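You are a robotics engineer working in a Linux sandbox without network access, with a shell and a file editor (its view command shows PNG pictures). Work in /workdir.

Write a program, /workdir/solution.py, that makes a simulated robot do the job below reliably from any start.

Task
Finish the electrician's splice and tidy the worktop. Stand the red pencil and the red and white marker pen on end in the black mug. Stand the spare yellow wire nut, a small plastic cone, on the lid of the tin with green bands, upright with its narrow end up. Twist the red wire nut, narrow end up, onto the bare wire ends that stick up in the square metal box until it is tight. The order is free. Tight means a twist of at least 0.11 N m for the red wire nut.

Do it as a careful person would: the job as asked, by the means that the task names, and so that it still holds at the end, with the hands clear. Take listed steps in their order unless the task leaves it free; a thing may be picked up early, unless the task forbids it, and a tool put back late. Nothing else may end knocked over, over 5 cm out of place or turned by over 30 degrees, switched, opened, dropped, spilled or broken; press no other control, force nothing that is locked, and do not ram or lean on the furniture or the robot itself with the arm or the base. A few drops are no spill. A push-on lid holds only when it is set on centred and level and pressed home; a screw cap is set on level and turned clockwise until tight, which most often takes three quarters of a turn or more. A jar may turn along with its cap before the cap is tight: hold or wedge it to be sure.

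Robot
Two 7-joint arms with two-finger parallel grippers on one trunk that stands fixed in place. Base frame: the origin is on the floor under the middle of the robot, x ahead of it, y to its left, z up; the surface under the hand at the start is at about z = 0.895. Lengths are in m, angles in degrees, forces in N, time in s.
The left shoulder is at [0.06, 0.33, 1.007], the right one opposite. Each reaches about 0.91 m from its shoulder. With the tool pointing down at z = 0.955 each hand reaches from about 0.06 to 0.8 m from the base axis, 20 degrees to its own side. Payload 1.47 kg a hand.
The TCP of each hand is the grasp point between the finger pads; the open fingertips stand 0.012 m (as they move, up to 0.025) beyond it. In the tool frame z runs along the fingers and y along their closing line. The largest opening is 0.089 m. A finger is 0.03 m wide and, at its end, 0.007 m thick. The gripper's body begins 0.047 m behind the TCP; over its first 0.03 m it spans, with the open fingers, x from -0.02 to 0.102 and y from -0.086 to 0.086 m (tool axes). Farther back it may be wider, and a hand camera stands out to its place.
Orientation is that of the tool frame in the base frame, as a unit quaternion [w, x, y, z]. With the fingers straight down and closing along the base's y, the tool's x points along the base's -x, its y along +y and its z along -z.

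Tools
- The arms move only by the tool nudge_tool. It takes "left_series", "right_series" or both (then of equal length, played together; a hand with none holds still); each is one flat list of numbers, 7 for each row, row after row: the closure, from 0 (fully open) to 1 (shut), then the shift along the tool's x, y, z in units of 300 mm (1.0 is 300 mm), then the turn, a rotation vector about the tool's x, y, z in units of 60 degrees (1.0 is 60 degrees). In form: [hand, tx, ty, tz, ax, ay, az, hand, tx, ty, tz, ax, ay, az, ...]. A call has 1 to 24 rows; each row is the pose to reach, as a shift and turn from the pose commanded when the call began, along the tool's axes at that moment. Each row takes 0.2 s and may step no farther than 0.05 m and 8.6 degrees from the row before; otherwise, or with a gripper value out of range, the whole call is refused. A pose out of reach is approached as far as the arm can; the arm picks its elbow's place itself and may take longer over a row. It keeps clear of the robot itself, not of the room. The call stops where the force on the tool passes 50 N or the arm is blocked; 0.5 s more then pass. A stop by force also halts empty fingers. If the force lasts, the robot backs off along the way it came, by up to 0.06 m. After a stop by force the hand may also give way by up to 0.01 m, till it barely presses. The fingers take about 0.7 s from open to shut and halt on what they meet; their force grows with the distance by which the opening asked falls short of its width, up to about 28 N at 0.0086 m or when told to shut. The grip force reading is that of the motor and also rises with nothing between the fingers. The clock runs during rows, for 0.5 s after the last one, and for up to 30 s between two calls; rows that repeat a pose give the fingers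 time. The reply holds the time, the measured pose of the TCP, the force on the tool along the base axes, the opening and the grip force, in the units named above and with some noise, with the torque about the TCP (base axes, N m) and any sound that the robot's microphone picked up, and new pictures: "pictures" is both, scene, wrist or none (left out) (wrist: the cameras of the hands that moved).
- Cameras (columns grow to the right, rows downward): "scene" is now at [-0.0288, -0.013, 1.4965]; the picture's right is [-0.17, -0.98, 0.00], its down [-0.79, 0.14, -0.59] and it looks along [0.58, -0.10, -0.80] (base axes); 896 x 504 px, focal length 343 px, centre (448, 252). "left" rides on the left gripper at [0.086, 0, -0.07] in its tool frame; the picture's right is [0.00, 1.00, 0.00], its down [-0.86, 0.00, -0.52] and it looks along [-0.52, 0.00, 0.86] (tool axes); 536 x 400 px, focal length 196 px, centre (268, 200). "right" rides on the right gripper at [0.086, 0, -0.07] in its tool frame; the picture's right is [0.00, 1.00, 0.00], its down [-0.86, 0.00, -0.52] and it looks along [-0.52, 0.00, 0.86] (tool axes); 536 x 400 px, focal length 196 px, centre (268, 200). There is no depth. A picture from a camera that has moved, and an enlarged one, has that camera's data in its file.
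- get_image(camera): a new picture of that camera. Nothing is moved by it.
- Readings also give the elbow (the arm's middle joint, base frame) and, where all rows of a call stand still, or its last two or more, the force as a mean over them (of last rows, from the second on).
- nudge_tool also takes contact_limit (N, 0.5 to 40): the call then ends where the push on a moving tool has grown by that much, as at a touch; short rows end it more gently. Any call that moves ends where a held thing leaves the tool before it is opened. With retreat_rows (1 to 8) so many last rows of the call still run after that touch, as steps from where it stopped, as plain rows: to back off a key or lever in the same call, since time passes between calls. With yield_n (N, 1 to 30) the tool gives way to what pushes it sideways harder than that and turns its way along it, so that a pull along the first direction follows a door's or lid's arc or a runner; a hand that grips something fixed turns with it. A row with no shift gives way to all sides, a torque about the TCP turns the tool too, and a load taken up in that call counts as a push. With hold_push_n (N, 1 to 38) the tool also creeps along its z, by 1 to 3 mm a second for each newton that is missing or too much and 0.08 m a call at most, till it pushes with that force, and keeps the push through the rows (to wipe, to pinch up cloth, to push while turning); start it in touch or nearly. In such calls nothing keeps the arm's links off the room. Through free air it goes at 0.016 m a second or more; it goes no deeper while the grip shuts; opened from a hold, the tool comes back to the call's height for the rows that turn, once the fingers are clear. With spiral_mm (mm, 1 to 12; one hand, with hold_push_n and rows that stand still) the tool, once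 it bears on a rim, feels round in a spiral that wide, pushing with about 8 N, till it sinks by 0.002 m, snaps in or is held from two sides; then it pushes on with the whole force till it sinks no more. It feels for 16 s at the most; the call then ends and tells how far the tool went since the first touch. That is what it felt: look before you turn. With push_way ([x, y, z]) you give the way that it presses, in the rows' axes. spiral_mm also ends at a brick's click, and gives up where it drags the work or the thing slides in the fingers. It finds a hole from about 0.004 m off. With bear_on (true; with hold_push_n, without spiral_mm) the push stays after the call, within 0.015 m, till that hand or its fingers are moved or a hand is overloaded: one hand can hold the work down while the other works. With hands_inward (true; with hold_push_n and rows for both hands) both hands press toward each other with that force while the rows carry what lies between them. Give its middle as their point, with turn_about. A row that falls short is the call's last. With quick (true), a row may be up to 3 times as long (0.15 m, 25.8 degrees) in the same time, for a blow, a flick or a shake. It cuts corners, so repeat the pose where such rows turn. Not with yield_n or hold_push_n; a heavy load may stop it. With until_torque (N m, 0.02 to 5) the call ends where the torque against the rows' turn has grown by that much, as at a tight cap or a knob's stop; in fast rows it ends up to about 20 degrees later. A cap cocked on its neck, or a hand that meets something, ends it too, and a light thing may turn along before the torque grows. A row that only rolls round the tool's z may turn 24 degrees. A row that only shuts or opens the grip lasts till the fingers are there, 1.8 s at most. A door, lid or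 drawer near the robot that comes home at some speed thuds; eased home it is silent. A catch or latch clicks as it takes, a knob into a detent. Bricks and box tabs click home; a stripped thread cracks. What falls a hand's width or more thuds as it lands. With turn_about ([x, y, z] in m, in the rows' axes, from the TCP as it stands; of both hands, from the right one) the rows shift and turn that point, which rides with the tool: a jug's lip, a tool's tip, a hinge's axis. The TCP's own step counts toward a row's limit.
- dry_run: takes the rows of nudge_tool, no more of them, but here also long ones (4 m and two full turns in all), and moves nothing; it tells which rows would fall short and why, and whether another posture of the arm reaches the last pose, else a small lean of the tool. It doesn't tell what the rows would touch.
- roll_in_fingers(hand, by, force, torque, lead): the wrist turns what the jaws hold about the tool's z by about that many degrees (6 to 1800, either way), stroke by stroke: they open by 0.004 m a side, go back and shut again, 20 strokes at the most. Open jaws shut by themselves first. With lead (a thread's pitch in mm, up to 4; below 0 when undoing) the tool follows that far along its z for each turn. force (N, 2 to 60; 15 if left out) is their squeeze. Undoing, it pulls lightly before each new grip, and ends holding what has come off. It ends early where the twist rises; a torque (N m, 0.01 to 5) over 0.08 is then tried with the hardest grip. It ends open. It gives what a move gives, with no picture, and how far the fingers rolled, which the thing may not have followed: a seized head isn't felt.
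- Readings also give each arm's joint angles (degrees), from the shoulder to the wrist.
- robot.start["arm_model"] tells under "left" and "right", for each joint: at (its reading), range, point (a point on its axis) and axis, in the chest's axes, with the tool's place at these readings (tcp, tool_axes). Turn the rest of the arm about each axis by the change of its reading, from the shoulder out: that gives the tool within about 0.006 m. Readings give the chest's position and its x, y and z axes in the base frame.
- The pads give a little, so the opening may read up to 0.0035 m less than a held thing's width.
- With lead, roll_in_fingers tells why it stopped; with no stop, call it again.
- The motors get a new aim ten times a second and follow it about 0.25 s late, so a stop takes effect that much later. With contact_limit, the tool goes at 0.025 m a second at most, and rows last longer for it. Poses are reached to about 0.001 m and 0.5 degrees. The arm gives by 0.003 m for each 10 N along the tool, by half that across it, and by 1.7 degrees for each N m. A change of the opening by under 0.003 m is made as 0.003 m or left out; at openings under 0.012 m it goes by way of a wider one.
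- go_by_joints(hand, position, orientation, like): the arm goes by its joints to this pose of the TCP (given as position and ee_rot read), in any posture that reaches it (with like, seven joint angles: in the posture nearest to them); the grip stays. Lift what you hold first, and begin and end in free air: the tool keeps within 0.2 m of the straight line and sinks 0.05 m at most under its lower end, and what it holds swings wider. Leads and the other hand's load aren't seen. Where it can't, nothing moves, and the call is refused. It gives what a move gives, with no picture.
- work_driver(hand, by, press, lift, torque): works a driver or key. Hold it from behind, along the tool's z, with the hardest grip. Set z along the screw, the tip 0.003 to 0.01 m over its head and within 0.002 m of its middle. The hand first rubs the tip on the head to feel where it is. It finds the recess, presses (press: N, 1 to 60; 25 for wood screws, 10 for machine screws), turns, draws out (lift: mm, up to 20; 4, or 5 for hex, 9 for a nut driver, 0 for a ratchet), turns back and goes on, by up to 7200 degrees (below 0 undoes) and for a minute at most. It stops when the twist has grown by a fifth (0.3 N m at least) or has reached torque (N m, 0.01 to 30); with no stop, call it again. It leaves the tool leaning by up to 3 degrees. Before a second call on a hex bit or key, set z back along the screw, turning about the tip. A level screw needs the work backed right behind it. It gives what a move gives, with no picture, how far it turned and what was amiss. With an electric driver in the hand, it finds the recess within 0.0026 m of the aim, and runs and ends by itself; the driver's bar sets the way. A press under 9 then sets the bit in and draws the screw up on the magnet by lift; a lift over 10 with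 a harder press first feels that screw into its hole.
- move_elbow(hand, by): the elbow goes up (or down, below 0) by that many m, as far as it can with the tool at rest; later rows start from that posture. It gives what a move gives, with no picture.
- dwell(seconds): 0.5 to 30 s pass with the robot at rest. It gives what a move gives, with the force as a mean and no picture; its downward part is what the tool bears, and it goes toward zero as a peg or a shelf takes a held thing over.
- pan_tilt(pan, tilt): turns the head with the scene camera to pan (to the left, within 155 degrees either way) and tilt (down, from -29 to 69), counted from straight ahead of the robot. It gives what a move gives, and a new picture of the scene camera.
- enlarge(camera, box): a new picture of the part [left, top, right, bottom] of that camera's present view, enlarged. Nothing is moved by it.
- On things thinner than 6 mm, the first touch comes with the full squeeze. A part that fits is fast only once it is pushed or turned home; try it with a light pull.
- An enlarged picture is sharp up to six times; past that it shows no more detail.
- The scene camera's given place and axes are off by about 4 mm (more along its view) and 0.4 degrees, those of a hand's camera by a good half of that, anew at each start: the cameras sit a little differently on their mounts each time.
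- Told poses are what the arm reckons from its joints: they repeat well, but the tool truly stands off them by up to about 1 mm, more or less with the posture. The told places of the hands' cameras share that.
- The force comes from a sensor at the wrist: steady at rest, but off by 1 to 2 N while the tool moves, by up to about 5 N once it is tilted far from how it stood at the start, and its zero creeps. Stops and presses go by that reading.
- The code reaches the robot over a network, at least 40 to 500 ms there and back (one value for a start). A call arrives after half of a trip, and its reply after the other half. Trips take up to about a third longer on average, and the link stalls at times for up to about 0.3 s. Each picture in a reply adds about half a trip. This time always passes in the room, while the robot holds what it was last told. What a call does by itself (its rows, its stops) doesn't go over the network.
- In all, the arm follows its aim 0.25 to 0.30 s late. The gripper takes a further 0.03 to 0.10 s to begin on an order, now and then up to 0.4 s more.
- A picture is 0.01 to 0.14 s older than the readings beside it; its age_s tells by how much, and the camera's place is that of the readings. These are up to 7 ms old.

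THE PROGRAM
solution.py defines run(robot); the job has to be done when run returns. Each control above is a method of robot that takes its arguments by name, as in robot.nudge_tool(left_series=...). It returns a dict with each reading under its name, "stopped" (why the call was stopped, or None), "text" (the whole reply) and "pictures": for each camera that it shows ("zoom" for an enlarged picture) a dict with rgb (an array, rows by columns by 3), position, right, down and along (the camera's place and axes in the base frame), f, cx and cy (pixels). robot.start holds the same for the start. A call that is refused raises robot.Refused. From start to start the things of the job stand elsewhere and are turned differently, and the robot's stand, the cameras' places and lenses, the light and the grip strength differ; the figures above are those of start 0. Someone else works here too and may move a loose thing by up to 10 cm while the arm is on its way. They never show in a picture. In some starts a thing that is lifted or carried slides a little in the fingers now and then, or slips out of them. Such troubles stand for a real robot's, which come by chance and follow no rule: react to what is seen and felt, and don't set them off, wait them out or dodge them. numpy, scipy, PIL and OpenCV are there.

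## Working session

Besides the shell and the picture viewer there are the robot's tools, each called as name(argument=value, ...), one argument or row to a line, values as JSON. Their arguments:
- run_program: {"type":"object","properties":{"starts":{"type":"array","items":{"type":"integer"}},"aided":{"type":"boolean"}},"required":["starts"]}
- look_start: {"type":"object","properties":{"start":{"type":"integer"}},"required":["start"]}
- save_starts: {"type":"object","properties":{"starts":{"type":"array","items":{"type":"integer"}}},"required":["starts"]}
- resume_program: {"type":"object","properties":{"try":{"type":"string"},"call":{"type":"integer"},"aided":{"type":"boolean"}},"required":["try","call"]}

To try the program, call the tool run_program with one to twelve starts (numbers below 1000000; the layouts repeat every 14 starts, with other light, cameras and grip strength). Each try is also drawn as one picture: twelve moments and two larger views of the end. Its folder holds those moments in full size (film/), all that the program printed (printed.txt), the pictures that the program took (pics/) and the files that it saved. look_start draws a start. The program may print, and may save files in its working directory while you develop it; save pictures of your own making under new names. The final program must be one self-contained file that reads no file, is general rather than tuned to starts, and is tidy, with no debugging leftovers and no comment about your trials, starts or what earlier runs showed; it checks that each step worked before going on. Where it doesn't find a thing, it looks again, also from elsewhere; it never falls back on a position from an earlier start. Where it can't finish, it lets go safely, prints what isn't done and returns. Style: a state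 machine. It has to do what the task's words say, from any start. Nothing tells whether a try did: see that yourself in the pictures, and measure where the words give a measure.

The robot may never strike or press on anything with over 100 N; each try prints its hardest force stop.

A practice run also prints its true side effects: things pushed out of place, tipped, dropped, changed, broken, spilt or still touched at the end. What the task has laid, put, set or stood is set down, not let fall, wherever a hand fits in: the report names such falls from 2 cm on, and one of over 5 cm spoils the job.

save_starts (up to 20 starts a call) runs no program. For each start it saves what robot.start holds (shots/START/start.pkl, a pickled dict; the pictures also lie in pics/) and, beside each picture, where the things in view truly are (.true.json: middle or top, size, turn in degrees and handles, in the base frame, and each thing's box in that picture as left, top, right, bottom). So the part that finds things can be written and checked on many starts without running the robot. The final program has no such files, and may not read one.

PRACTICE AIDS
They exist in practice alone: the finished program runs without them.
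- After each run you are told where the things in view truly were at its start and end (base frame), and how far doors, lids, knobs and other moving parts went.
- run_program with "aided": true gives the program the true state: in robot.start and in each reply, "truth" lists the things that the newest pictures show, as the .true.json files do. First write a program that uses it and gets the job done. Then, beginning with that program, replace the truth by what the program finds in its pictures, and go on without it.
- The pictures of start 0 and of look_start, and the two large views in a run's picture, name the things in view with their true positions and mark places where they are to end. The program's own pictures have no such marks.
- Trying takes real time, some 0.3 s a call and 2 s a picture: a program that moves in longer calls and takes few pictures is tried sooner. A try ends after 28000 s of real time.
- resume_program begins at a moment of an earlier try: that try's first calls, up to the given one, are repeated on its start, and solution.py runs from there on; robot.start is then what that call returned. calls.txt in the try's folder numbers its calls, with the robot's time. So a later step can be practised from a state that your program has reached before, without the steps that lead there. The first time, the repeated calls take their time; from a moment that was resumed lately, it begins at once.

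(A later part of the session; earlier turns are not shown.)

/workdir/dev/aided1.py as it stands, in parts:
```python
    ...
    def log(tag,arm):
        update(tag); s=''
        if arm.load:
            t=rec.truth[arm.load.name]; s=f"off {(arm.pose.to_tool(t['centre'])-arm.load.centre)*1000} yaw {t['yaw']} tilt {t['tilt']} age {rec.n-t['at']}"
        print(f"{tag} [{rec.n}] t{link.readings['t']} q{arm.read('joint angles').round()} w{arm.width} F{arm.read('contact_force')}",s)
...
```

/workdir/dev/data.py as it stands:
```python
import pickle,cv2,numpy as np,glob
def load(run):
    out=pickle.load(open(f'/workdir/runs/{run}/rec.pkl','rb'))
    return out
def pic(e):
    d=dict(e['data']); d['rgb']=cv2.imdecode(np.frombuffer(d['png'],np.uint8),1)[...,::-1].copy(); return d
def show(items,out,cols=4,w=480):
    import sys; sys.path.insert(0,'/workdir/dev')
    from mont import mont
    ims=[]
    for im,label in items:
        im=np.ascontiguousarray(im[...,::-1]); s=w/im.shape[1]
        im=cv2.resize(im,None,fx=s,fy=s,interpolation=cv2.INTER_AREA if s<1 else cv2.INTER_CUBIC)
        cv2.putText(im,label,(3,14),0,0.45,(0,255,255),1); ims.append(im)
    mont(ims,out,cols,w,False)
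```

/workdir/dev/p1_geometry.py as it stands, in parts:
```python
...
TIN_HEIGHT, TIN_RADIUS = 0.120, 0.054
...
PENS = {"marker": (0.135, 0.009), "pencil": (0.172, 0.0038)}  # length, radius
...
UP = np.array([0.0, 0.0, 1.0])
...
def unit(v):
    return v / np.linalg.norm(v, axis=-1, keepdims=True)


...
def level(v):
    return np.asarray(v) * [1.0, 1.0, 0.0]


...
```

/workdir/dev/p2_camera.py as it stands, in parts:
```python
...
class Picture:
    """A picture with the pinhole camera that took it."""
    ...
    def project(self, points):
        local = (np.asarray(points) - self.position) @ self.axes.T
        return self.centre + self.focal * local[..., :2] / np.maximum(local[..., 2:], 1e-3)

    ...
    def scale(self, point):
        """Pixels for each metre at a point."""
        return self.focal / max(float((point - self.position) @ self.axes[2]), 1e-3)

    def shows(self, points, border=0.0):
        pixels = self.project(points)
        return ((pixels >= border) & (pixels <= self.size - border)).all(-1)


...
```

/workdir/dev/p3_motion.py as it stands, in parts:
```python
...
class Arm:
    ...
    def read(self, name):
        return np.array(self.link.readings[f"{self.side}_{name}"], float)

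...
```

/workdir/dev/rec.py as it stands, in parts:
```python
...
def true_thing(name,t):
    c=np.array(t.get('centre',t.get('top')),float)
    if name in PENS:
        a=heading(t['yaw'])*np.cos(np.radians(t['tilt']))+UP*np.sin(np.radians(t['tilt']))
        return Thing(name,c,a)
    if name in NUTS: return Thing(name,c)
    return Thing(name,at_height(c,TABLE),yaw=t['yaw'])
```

View /workdir/v/a.png

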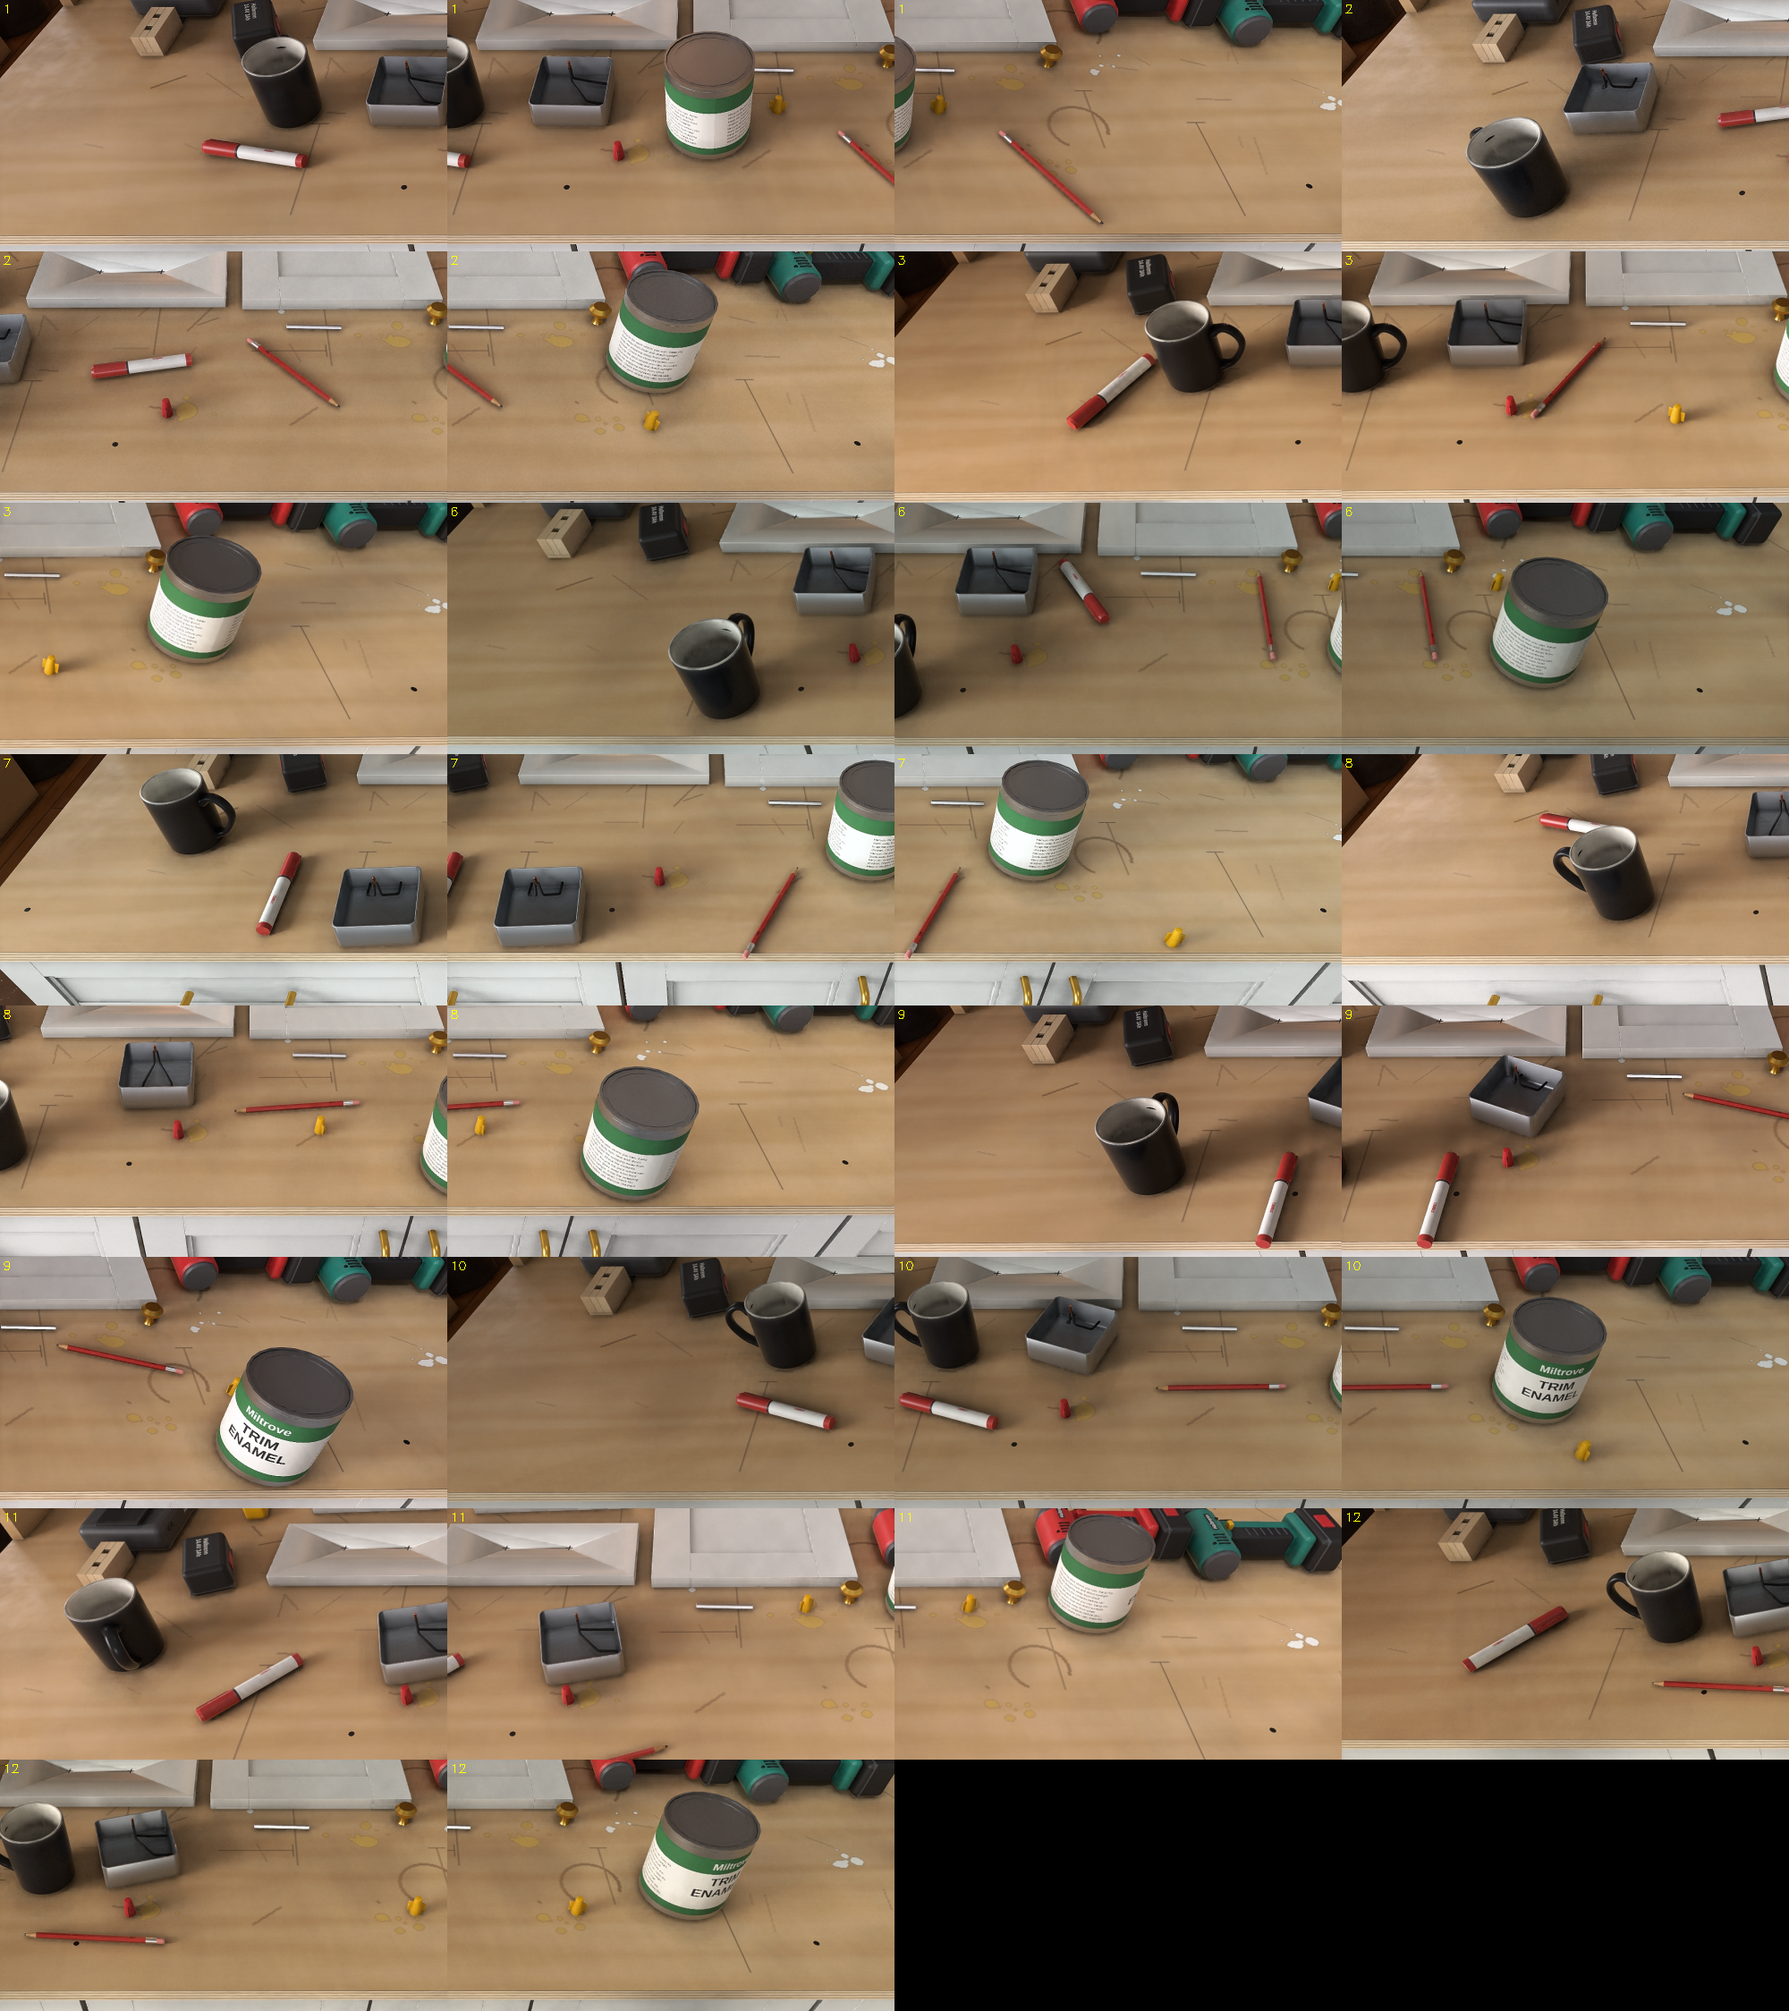

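```bash
cd /workdir; cat > dev/t_col.py <<'EOF'
import sys; sys.path.insert(0,'/workdir/dev')
from data import *
exec(open('/workdir/dev/p1_geometry.py').read()); exec(open('/workdir/dev/p2_camera.py').read()); exec(open('/workdir/dev/rec.py').read())
np.set_printoptions(precision=2,suppress=True,linewidth=200)
runs=[1,2,3,6,7,8,9,10,11,12]
import collections
S=collections.defaultdict(list)
def feat(rgb):
    l=np.log(rgb.astype(np.float32)+4)
    return np.stack([l[...,0]-l[...,1],l[...,1]-l[...,2],l.mean(-1)],-1)
for r in runs:
    R=load(f'009_start{r}')
    for e in R:
        P=Picture(pic(e)); F=feat(cv2.GaussianBlur(P.rgb,(0,0),1.0))
        w=(F[...,0]>0.05)&(F[...,0]<0.55)&(F[...,1]>0.15)&(F[...,1]<0.6)&(F[...,2]>3.9)
        wood=np.median(F[w],0) if w.mean()>0.02 else None
        cam='scene' if e['src']=='scene' else 'wrist'
        if e['tag']=='': continue
        S[cam,'woodfrac'].append([w.mean()]*3)
        if wood is None: continue
        S[cam,'wood'].append(wood)
        tag=e['tag']
        for n,lo in (('red nut',(0.9,9,-9,9)),('yellow nut',(-9,0.7,0.9,9))):
            if n in e['truth'] and (tag.endswith(n) or tag=='survey') and e['cam']=='zoom':
                c=np.array(e['truth'][n]['centre'])
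                if not P.shows(c,20): continue
                x,y=P.project(c).astype(int); k=int(P.scale(c)*0.012)
                f=F[max(y-k,0):y+k,max(x-k,0):x+k].reshape(-1,3)
                d=f-wood
                m=d[:,0]>0.3 if n=='red nut' else d[:,1]>0.55
                if m.sum()>20: S[cam,n+' '+tag.split()[0]].append(np.r_[np.percentile(d[m],10,axis=0),np.median(d[m],0),np.percentile(d[m],90,axis=0)])
for k in sorted(S):
    a=np.array(S[k]); print(k,len(a)); print('   min',a.min(0)); print('   med',np.median(a,0)); print('   max',a.max(0))
EOF
python3 dev/t_col.py
```

```text
('scene', 'red nut survey') 13
   min [ 0.46 -0.34 -1.21  0.92 -0.26 -1.02  1.04 -0.14 -0.8 ]
   med [ 0.51 -0.31 -1.11  0.97 -0.21 -0.72  1.07 -0.06 -0.32]
   max [ 0.62 -0.27 -0.99  1.01 -0.17 -0.54  1.12 -0.01 -0.23]
('scene', 'wood') 53
   min [0.15 0.27 4.38]
   med [0.22 0.3  4.81]
   max [0.26 0.35 5.02]
('scene', 'woodfrac') 53
   min [0.23 0.23 0.23]
   med [0.65 0.65 0.65]
   max [0.79 0.79 0.79]
('scene', 'yellow nut survey') 15
   min [ 0.    0.71 -1.19  0.09  1.1  -0.95  0.12  1.44 -0.66]
   med [ 0.09  0.84 -0.7   0.11  1.29 -0.36  0.17  1.55 -0.15]
   max [ 0.14  0.91 -0.42  0.17  1.44 -0.22  0.2   1.73  0.06]
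('wrist', 'red nut held') 10
   min [ 0.39 -0.37 -2.72  0.84 -0.33 -1.93  1.13 -0.21 -1.32]
   med [ 0.42 -0.33 -2.36  1.   -0.27 -1.38  1.2  -0.12 -0.7 ]
   max [ 0.59 -0.28 -1.62  1.07 -0.22 -0.94  1.36 -0.06 -0.36]
('wrist', 'red nut hover') 10
   min [ 0.47 -0.34 -1.61  0.78 -0.29 -1.22  0.9  -0.12 -0.53]
   med [ 0.53 -0.3  -1.39  0.85 -0.04 -0.96  1.06  0.09 -0.42]
   max [ 0.78 -0.28 -0.8   1.03 -0.   -0.52  1.17  0.12 -0.15]
('wrist', 'red nut lifted') 10
   min [ 0.38 -0.32 -2.68  0.8  -0.29 -1.78  1.01 -0.12 -1.43]
   med [ 0.44 -0.28 -2.51  0.88 -0.07 -1.62  1.2   0.07 -1.33]
   max [ 0.57 -0.24 -1.79  1.   -0.02 -1.26  1.38  0.1  -0.74]
('wrist', 'red nut look') 10
   min [ 0.35 -0.35 -1.09  0.66 -0.19 -0.68  0.92 -0.02 -0.32]
   med [ 0.41 -0.32 -0.9   0.68 -0.16 -0.57  0.97  0.02 -0.27]
   max [ 0.43 -0.32 -0.74  0.73 -0.13 -0.42  1.03  0.04 -0.02]
('wrist', 'red nut shut') 10
   min [ 0.37 -0.31 -3.1   0.57 -0.24 -2.62  0.87 -0.1  -2.04]
   med [ 0.42 -0.25 -2.33  0.85 -0.05 -1.65  1.18  0.11 -1.21]
   max [ 0.54 -0.22 -1.55  0.95  0.03 -1.05  1.3   0.16 -0.59]
('wrist', 'wood') 326
   min [0.08 0.18 4.27]
   med [0.21 0.29 4.77]
   max [0.3  0.34 5.18]
('wrist', 'woodfrac') 326
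   min [0.06 0.06 0.06]
   med [0.49 0.49 0.49]
   max [0.99 0.99 0.99]
('wrist', 'yellow nut hover') 10
   min [ 0.02  0.69 -1.26  0.11  1.   -1.06  0.15  1.35 -0.5 ]
   med [ 0.1   0.87 -1.06  0.21  1.29 -0.75  0.27  1.49 -0.24]
   max [ 0.16  1.02 -0.56  0.27  1.47 -0.33  0.31  1.67  0.06]
('wrist', 'yellow nut lifted') 10
   min [ 0.11  0.63 -2.33  0.14  0.86 -1.66  0.2   1.13 -1.2 ]
   med [ 0.2   0.68 -1.97  0.26  1.02 -1.33  0.34  1.33 -1.  ]
   max [ 0.25  0.83 -1.69  0.29  1.22 -0.75  0.39  1.73 -0.29]
('wrist', 'yellow nut look') 10
   min [ 0.04  0.6  -0.7   0.11  0.83 -0.46  0.17  0.99 -0.26]
   med [ 0.1   0.62 -0.62  0.13  0.92 -0.36  0.2   1.09 -0.11]
   max [ 0.12  0.65 -0.35  0.15  1.15 -0.27  0.24  1.42  0.02]
('wrist', 'yellow nut shut') 10
   min [ 0.1   0.61 -2.13  0.13  0.83 -1.54  0.2   1.13 -1.31]
   med [ 0.2   0.69 -1.73  0.26  1.08 -1.25  0.35  1.36 -1.04]
   max [ 0.23  0.79 -1.42  0.32  1.15 -0.67  0.41  1.7  -0.2 ]
```

```bash
cd /workdir; cat > dev/t_cls.py <<'EOF'
import sys; sys.path.insert(0,'/workdir/dev')
from data import *
def ramp(v,a,b): return np.clip((v-a)/(b-a),0,1)
def shades(rgb):
    r,g,b=np.log(cv2.GaussianBlur(rgb.astype(np.float32),(0,0),0.8)+6).transpose(2,0,1)
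    f=np.stack([r-g,g-b,(r+g+b)/3],-1)
    s=f[::3,::3].reshape(-1,3)
    w=s[((s>[0.05,0.15,3.9])&(s<[0.5,0.55,9])).all(1)]
    wood=np.median(w,0) if len(w)>0.1*len(s) else np.array([0.21,0.29,4.8])
    warm,yel,light=(f-wood).astype(np.float32).transpose(2,0,1)
    tint=-(warm+yel)
    grey=ramp(tint,0.15,0.33)*ramp(warm,-0.55,-0.4)
    return dict(red=ramp(warm,0.25,0.5)*ramp(yel,0.6,0.3),yellow=ramp(yel,0.45,0.75)*ramp(warm,0.6,0.4),
      green=ramp(warm,-0.35,-0.6)*ramp(yel,-0.2,-0.05),white=grey*ramp(light,-0.45,-0.15),grey=grey,dark=ramp(light,-0.6,-1.0)*ramp(abs(warm+0.1)+abs(yel+0.1),0.7,0.45))
def paint(S):
    im=np.zeros(S['red'].shape+(3,),np.float32)+[90,60,20]
    for k,c in (('grey',(128,128,160)),('white',(255,255,255)),('dark',(0,0,0)),('green',(0,255,0)),('red',(255,0,0)),('yellow',(255,255,0))):
        im+=(np.array(c)-im)*S[k][...,None]
    return im.astype(np.uint8)
if __name__=='__main__':
    runs=[1,2,3,6,7,8,9,10,11,12]
    items=[]
    for r in runs:
        R=load(f'009_start{r}')
        for i in (4,5,6): items.append((paint(shades(pic(R[i])['rgb'])),f"{r}"))
    show(items,'v/a.png',5,380)
    items=[]
    for r in (2,3,6,10):
        R=load(f'009_start{r}')
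        for t in ('look box','hover red nut','lifted red nut','wire','lifted yellow nut','over tin','look mug','look marker','look pencil'):
            e=[e for e in R if e['tag']==t and e['cam']=='zoom']
            if e: items.append((paint(shades(pic(e[0])['rgb'])),f"{r} {t}"))
    show(items,'v/b.png',9,220)
EOF
python3 dev/t_cls.py
```

```text
(no output)
```

View /workdir/v/a.png

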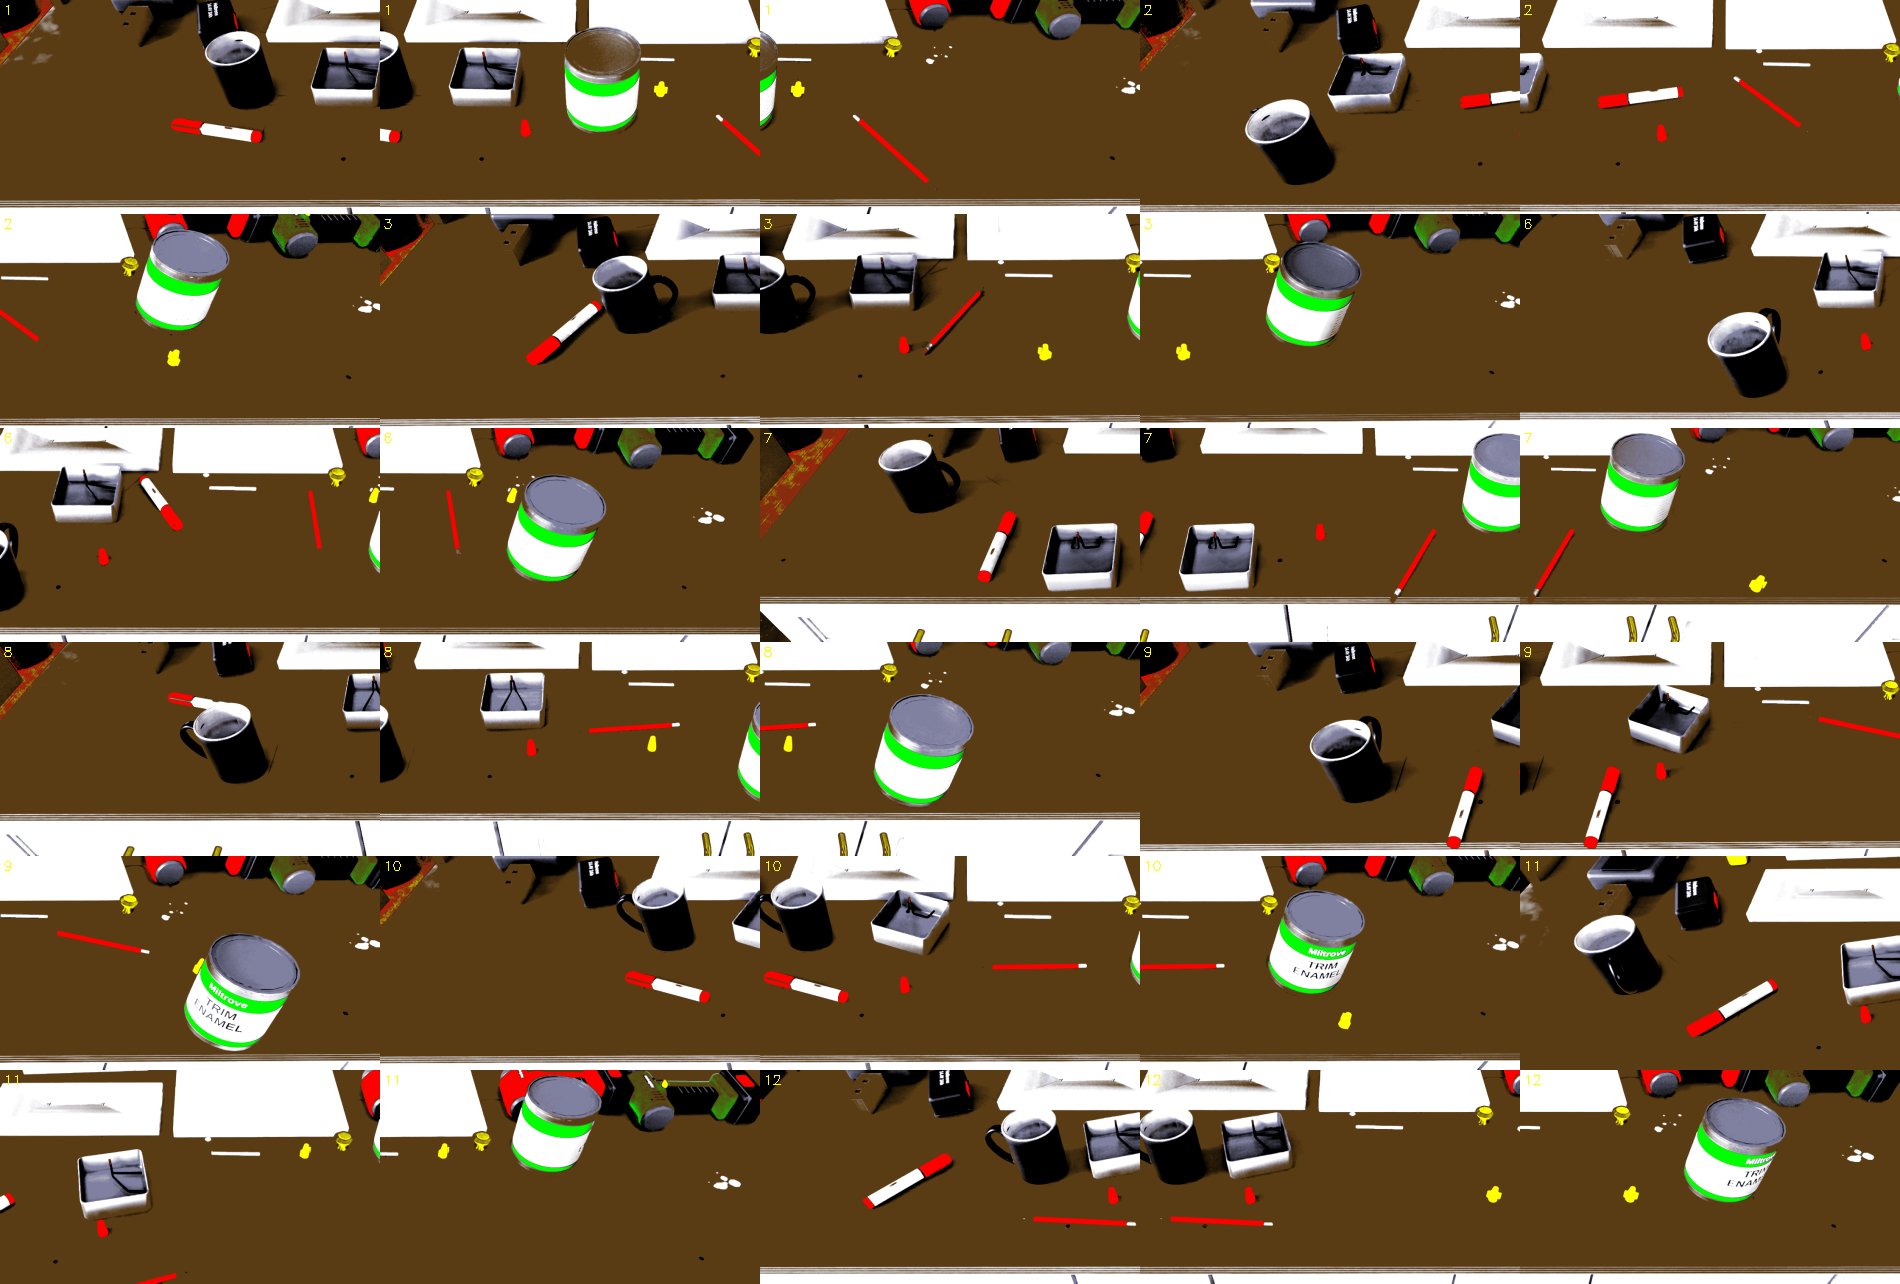

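View /workdir/v/b.png

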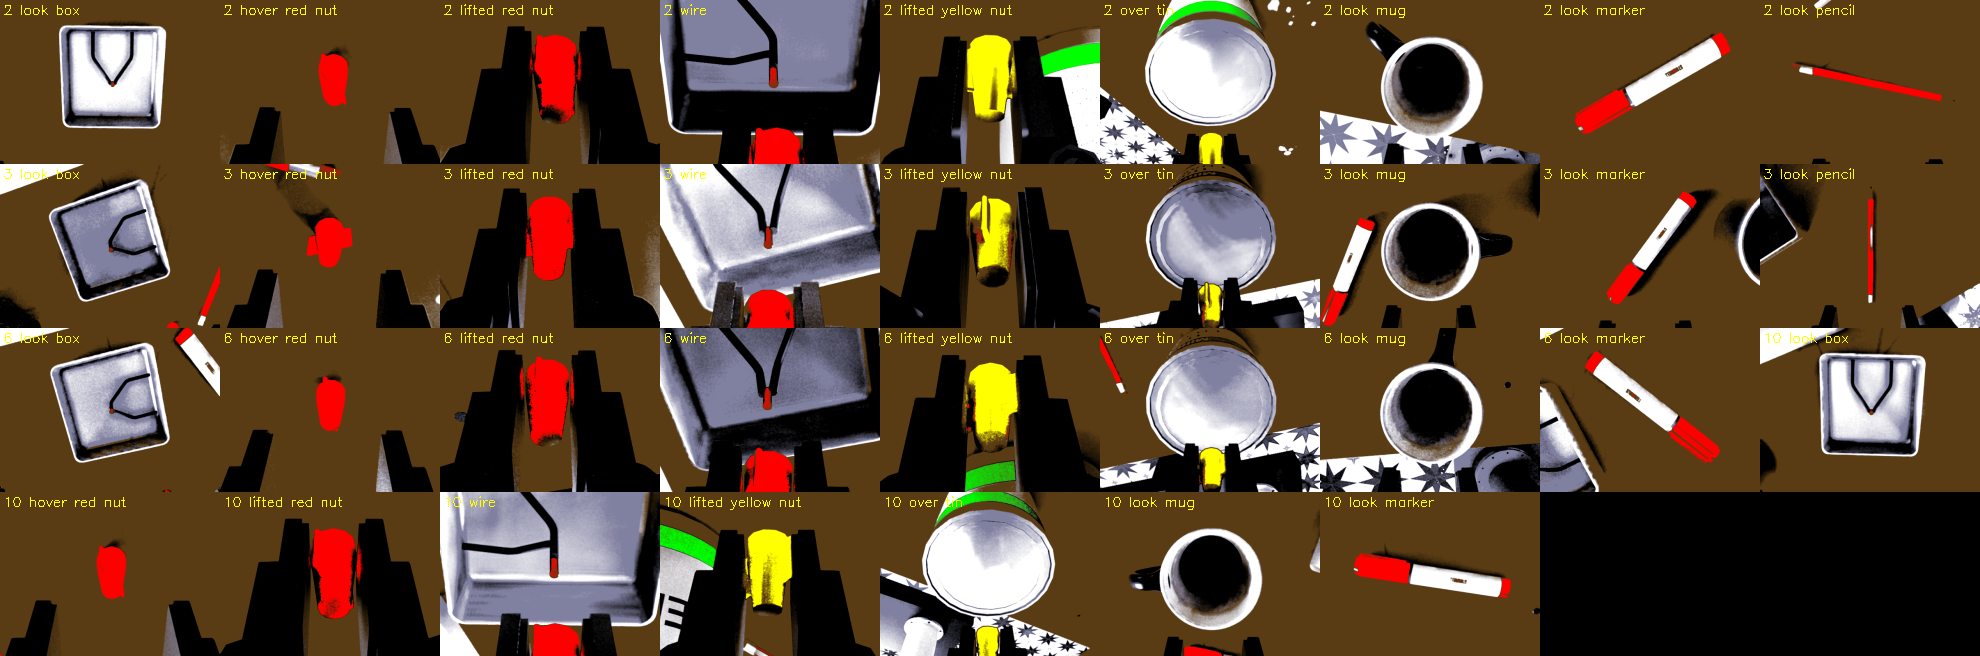

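```bash
cd /workdir; cat > dev/t_dim.py <<'EOF'
import sys; sys.path.insert(0,'/workdir/dev')
from data import *
from t_cls import *
exec(open('/workdir/dev/p1_geometry.py').read()); exec(open('/workdir/dev/p2_camera.py').read()); exec(open('/workdir/dev/rec.py').read())
np.set_printoptions(precision=1,suppress=True,linewidth=200)
def runs_of(v,t):
    m=np.r_[0,v>0.5,0].astype(int); d=np.diff(m); a,b=np.where(d>0)[0],np.where(d<0)[0]
    return [(round(t[i]*1000,1),round(t[j-1]*1000,1)) for i,j in zip(a,b) if j-i>3]
def samp(S,px): return cv2.remap(S,px[None,:,0].astype(np.float32)-.5,px[None,:,1].astype(np.float32)-.5,1)[0]
for r in [1,2,3,6,7,8,10,12]:
    R=load(f'009_start{r}')
    for e in R:
        if e['cam']!='zoom': continue
        for n in PENS:
            if e['tag']=='look '+n:
                P=Picture(pic(e)); S=shades(P.rgb); T=true_thing(n,e['truth'][n])
                t=np.arange(-0.1,0.1,0.0005); px=P.project(T.centre+np.outer(t,T.axis))
                px2=P.project(T.centre+np.outer(t,T.axis)+np.cross(T.axis,UP)*T.radius*0.5)
                u=np.arange(-0.015,0.015,0.0001); w=[runs_of(samp(np.maximum(S['red'],S['white']),P.project(T.centre+T.axis*k+np.outer(u,np.cross(T.axis,UP)))),u) for k in (-0.05,0,0.05)]
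                print(r,n,'red',runs_of(samp(S['red'],px2),t),'white',runs_of(samp(S['white'],px2),t),'w',w)
        if e['tag']=='survey':
            P=Picture(pic(e)); T=true_thing('tin',e['truth']['tin'])
            if P.shows(T.centre,100):
                S=shades(P.rgb); t=np.arange(-0.01,0.13,0.0005); f=unit(level(P.position-T.centre))
                px=P.project(T.centre+f*TIN_RADIUS+np.outer(t,UP)); print(r,'tin',runs_of(samp(S['green'],px),t))
EOF
python3 dev/t_dim.py 2>&1 | sed 's/np.float64//g' | sort -k2,2 -s
```

```text
1 marker red [((-69.0), (-61.5)), ((22.5), (69.5))] white [((-60.5), (19.0))] w [[((-7.5), (7.1))], [((-7.9), (7.7))], [((-8.5), (11.5))]]
2 marker red [((-69.5), (-62.5)), ((20.5), (67.0))] white [((-61.0), (17.5))] w [[((-10.3), (6.4))], [((-10.4), (6.4))], [((-10.3), (-8.0)), ((-7.3), (7.6)), ((8.4), (9.1))]]
3 marker red [((-66.0), (-59.0)), ((21.5), (66.5))] white [((-58.0), (19.0))] w [[((-8.1), (5.9))], [((-10.7), (6.1))], [((-10.5), (8.2))]]
6 marker red [((-69.0), (-62.0)), ((20.5), (65.5))] white [((-61.0), (18.0))] w [[((-11.5), (5.1))], [((-10.6), (5.6))], [((-11.6), (-3.7)), ((-2.5), (2.1)), ((3.6), (7.8))]]
7 marker red [((28.0), (36.5)), ((38.0), (46.5)), ((52.0), (57.0)), ((60.0), (66.5))] white [((-100.0), (-96.0)), ((-93.0), (-88.5))] w [[((-13.4), (4.0))], [((-13.5), (3.6))], [((-13.8), (3.7)), ((5.0), (6.0))]]
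8 marker red [((-67.0), (-59.5)), ((23.0), (70.0))] white [] w [[((-10.2), (3.8))], [((-9.6), (3.5))], [((-9.2), (9.3)), ((9.5), (10.6))]]
10 marker red [((19.5), (64.0))] white [((-34.0), (-31.0)), ((-23.0), (-13.0)), ((-4.0), (7.0)), ((8.5), (15.5))] w [[((-12.8), (3.4))], [((-12.5), (4.8))], [((-12.2), (5.8)), ((6.5), (7.5))]]
12 marker red [((-69.0), (-62.0)), ((21.0), (67.5))] white [((-61.0), (17.5))] w [[((-11.0), (6.2))], [((-10.6), (6.5))], [((-10.5), (7.0)), ((7.7), (8.3))]]
1 pencil red [] white [] w [[((-6.0), (1.2))], [((-5.6), (1.1))], [((-5.4), (1.6))]]
2 pencil red [((-61.5), (74.5))] white [((-75.5), (-62.5))] w [[((-4.8), (2.6))], [((-4.5), (2.8))], [((-4.1), (2.9))]]
3 pencil red [((-63.0), (1.5)), ((41.5), (47.5)), ((53.0), (70.5))] white [((-76.0), (-65.0)), ((10.5), (33.0))] w [[((-3.0), (4.0))], [((-3.2), (4.0))], [((-3.5), (0.7)), ((2.2), (3.7))]]
1 tin [((14.0), (24.0)), ((86.5), (109.5))]
2 tin [((4.5), (14.0)), ((77.0), (100.0))]
3 tin [((14.0), (23.0)), ((86.0), (108.5))]
6 tin [((9.0), (18.0)), ((81.0), (103.5))]
7 tin [((14.5), (23.5)), ((85.0), (107.5))]
8 tin [((18.0), (27.0)), ((89.0), (111.5))]
10 tin [((14.0), (23.0)), ((85.0), (90.0)), ((97.5), (107.0))]
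12 tin [((19.0), (28.0)), ((90.5), (113.0))]
```

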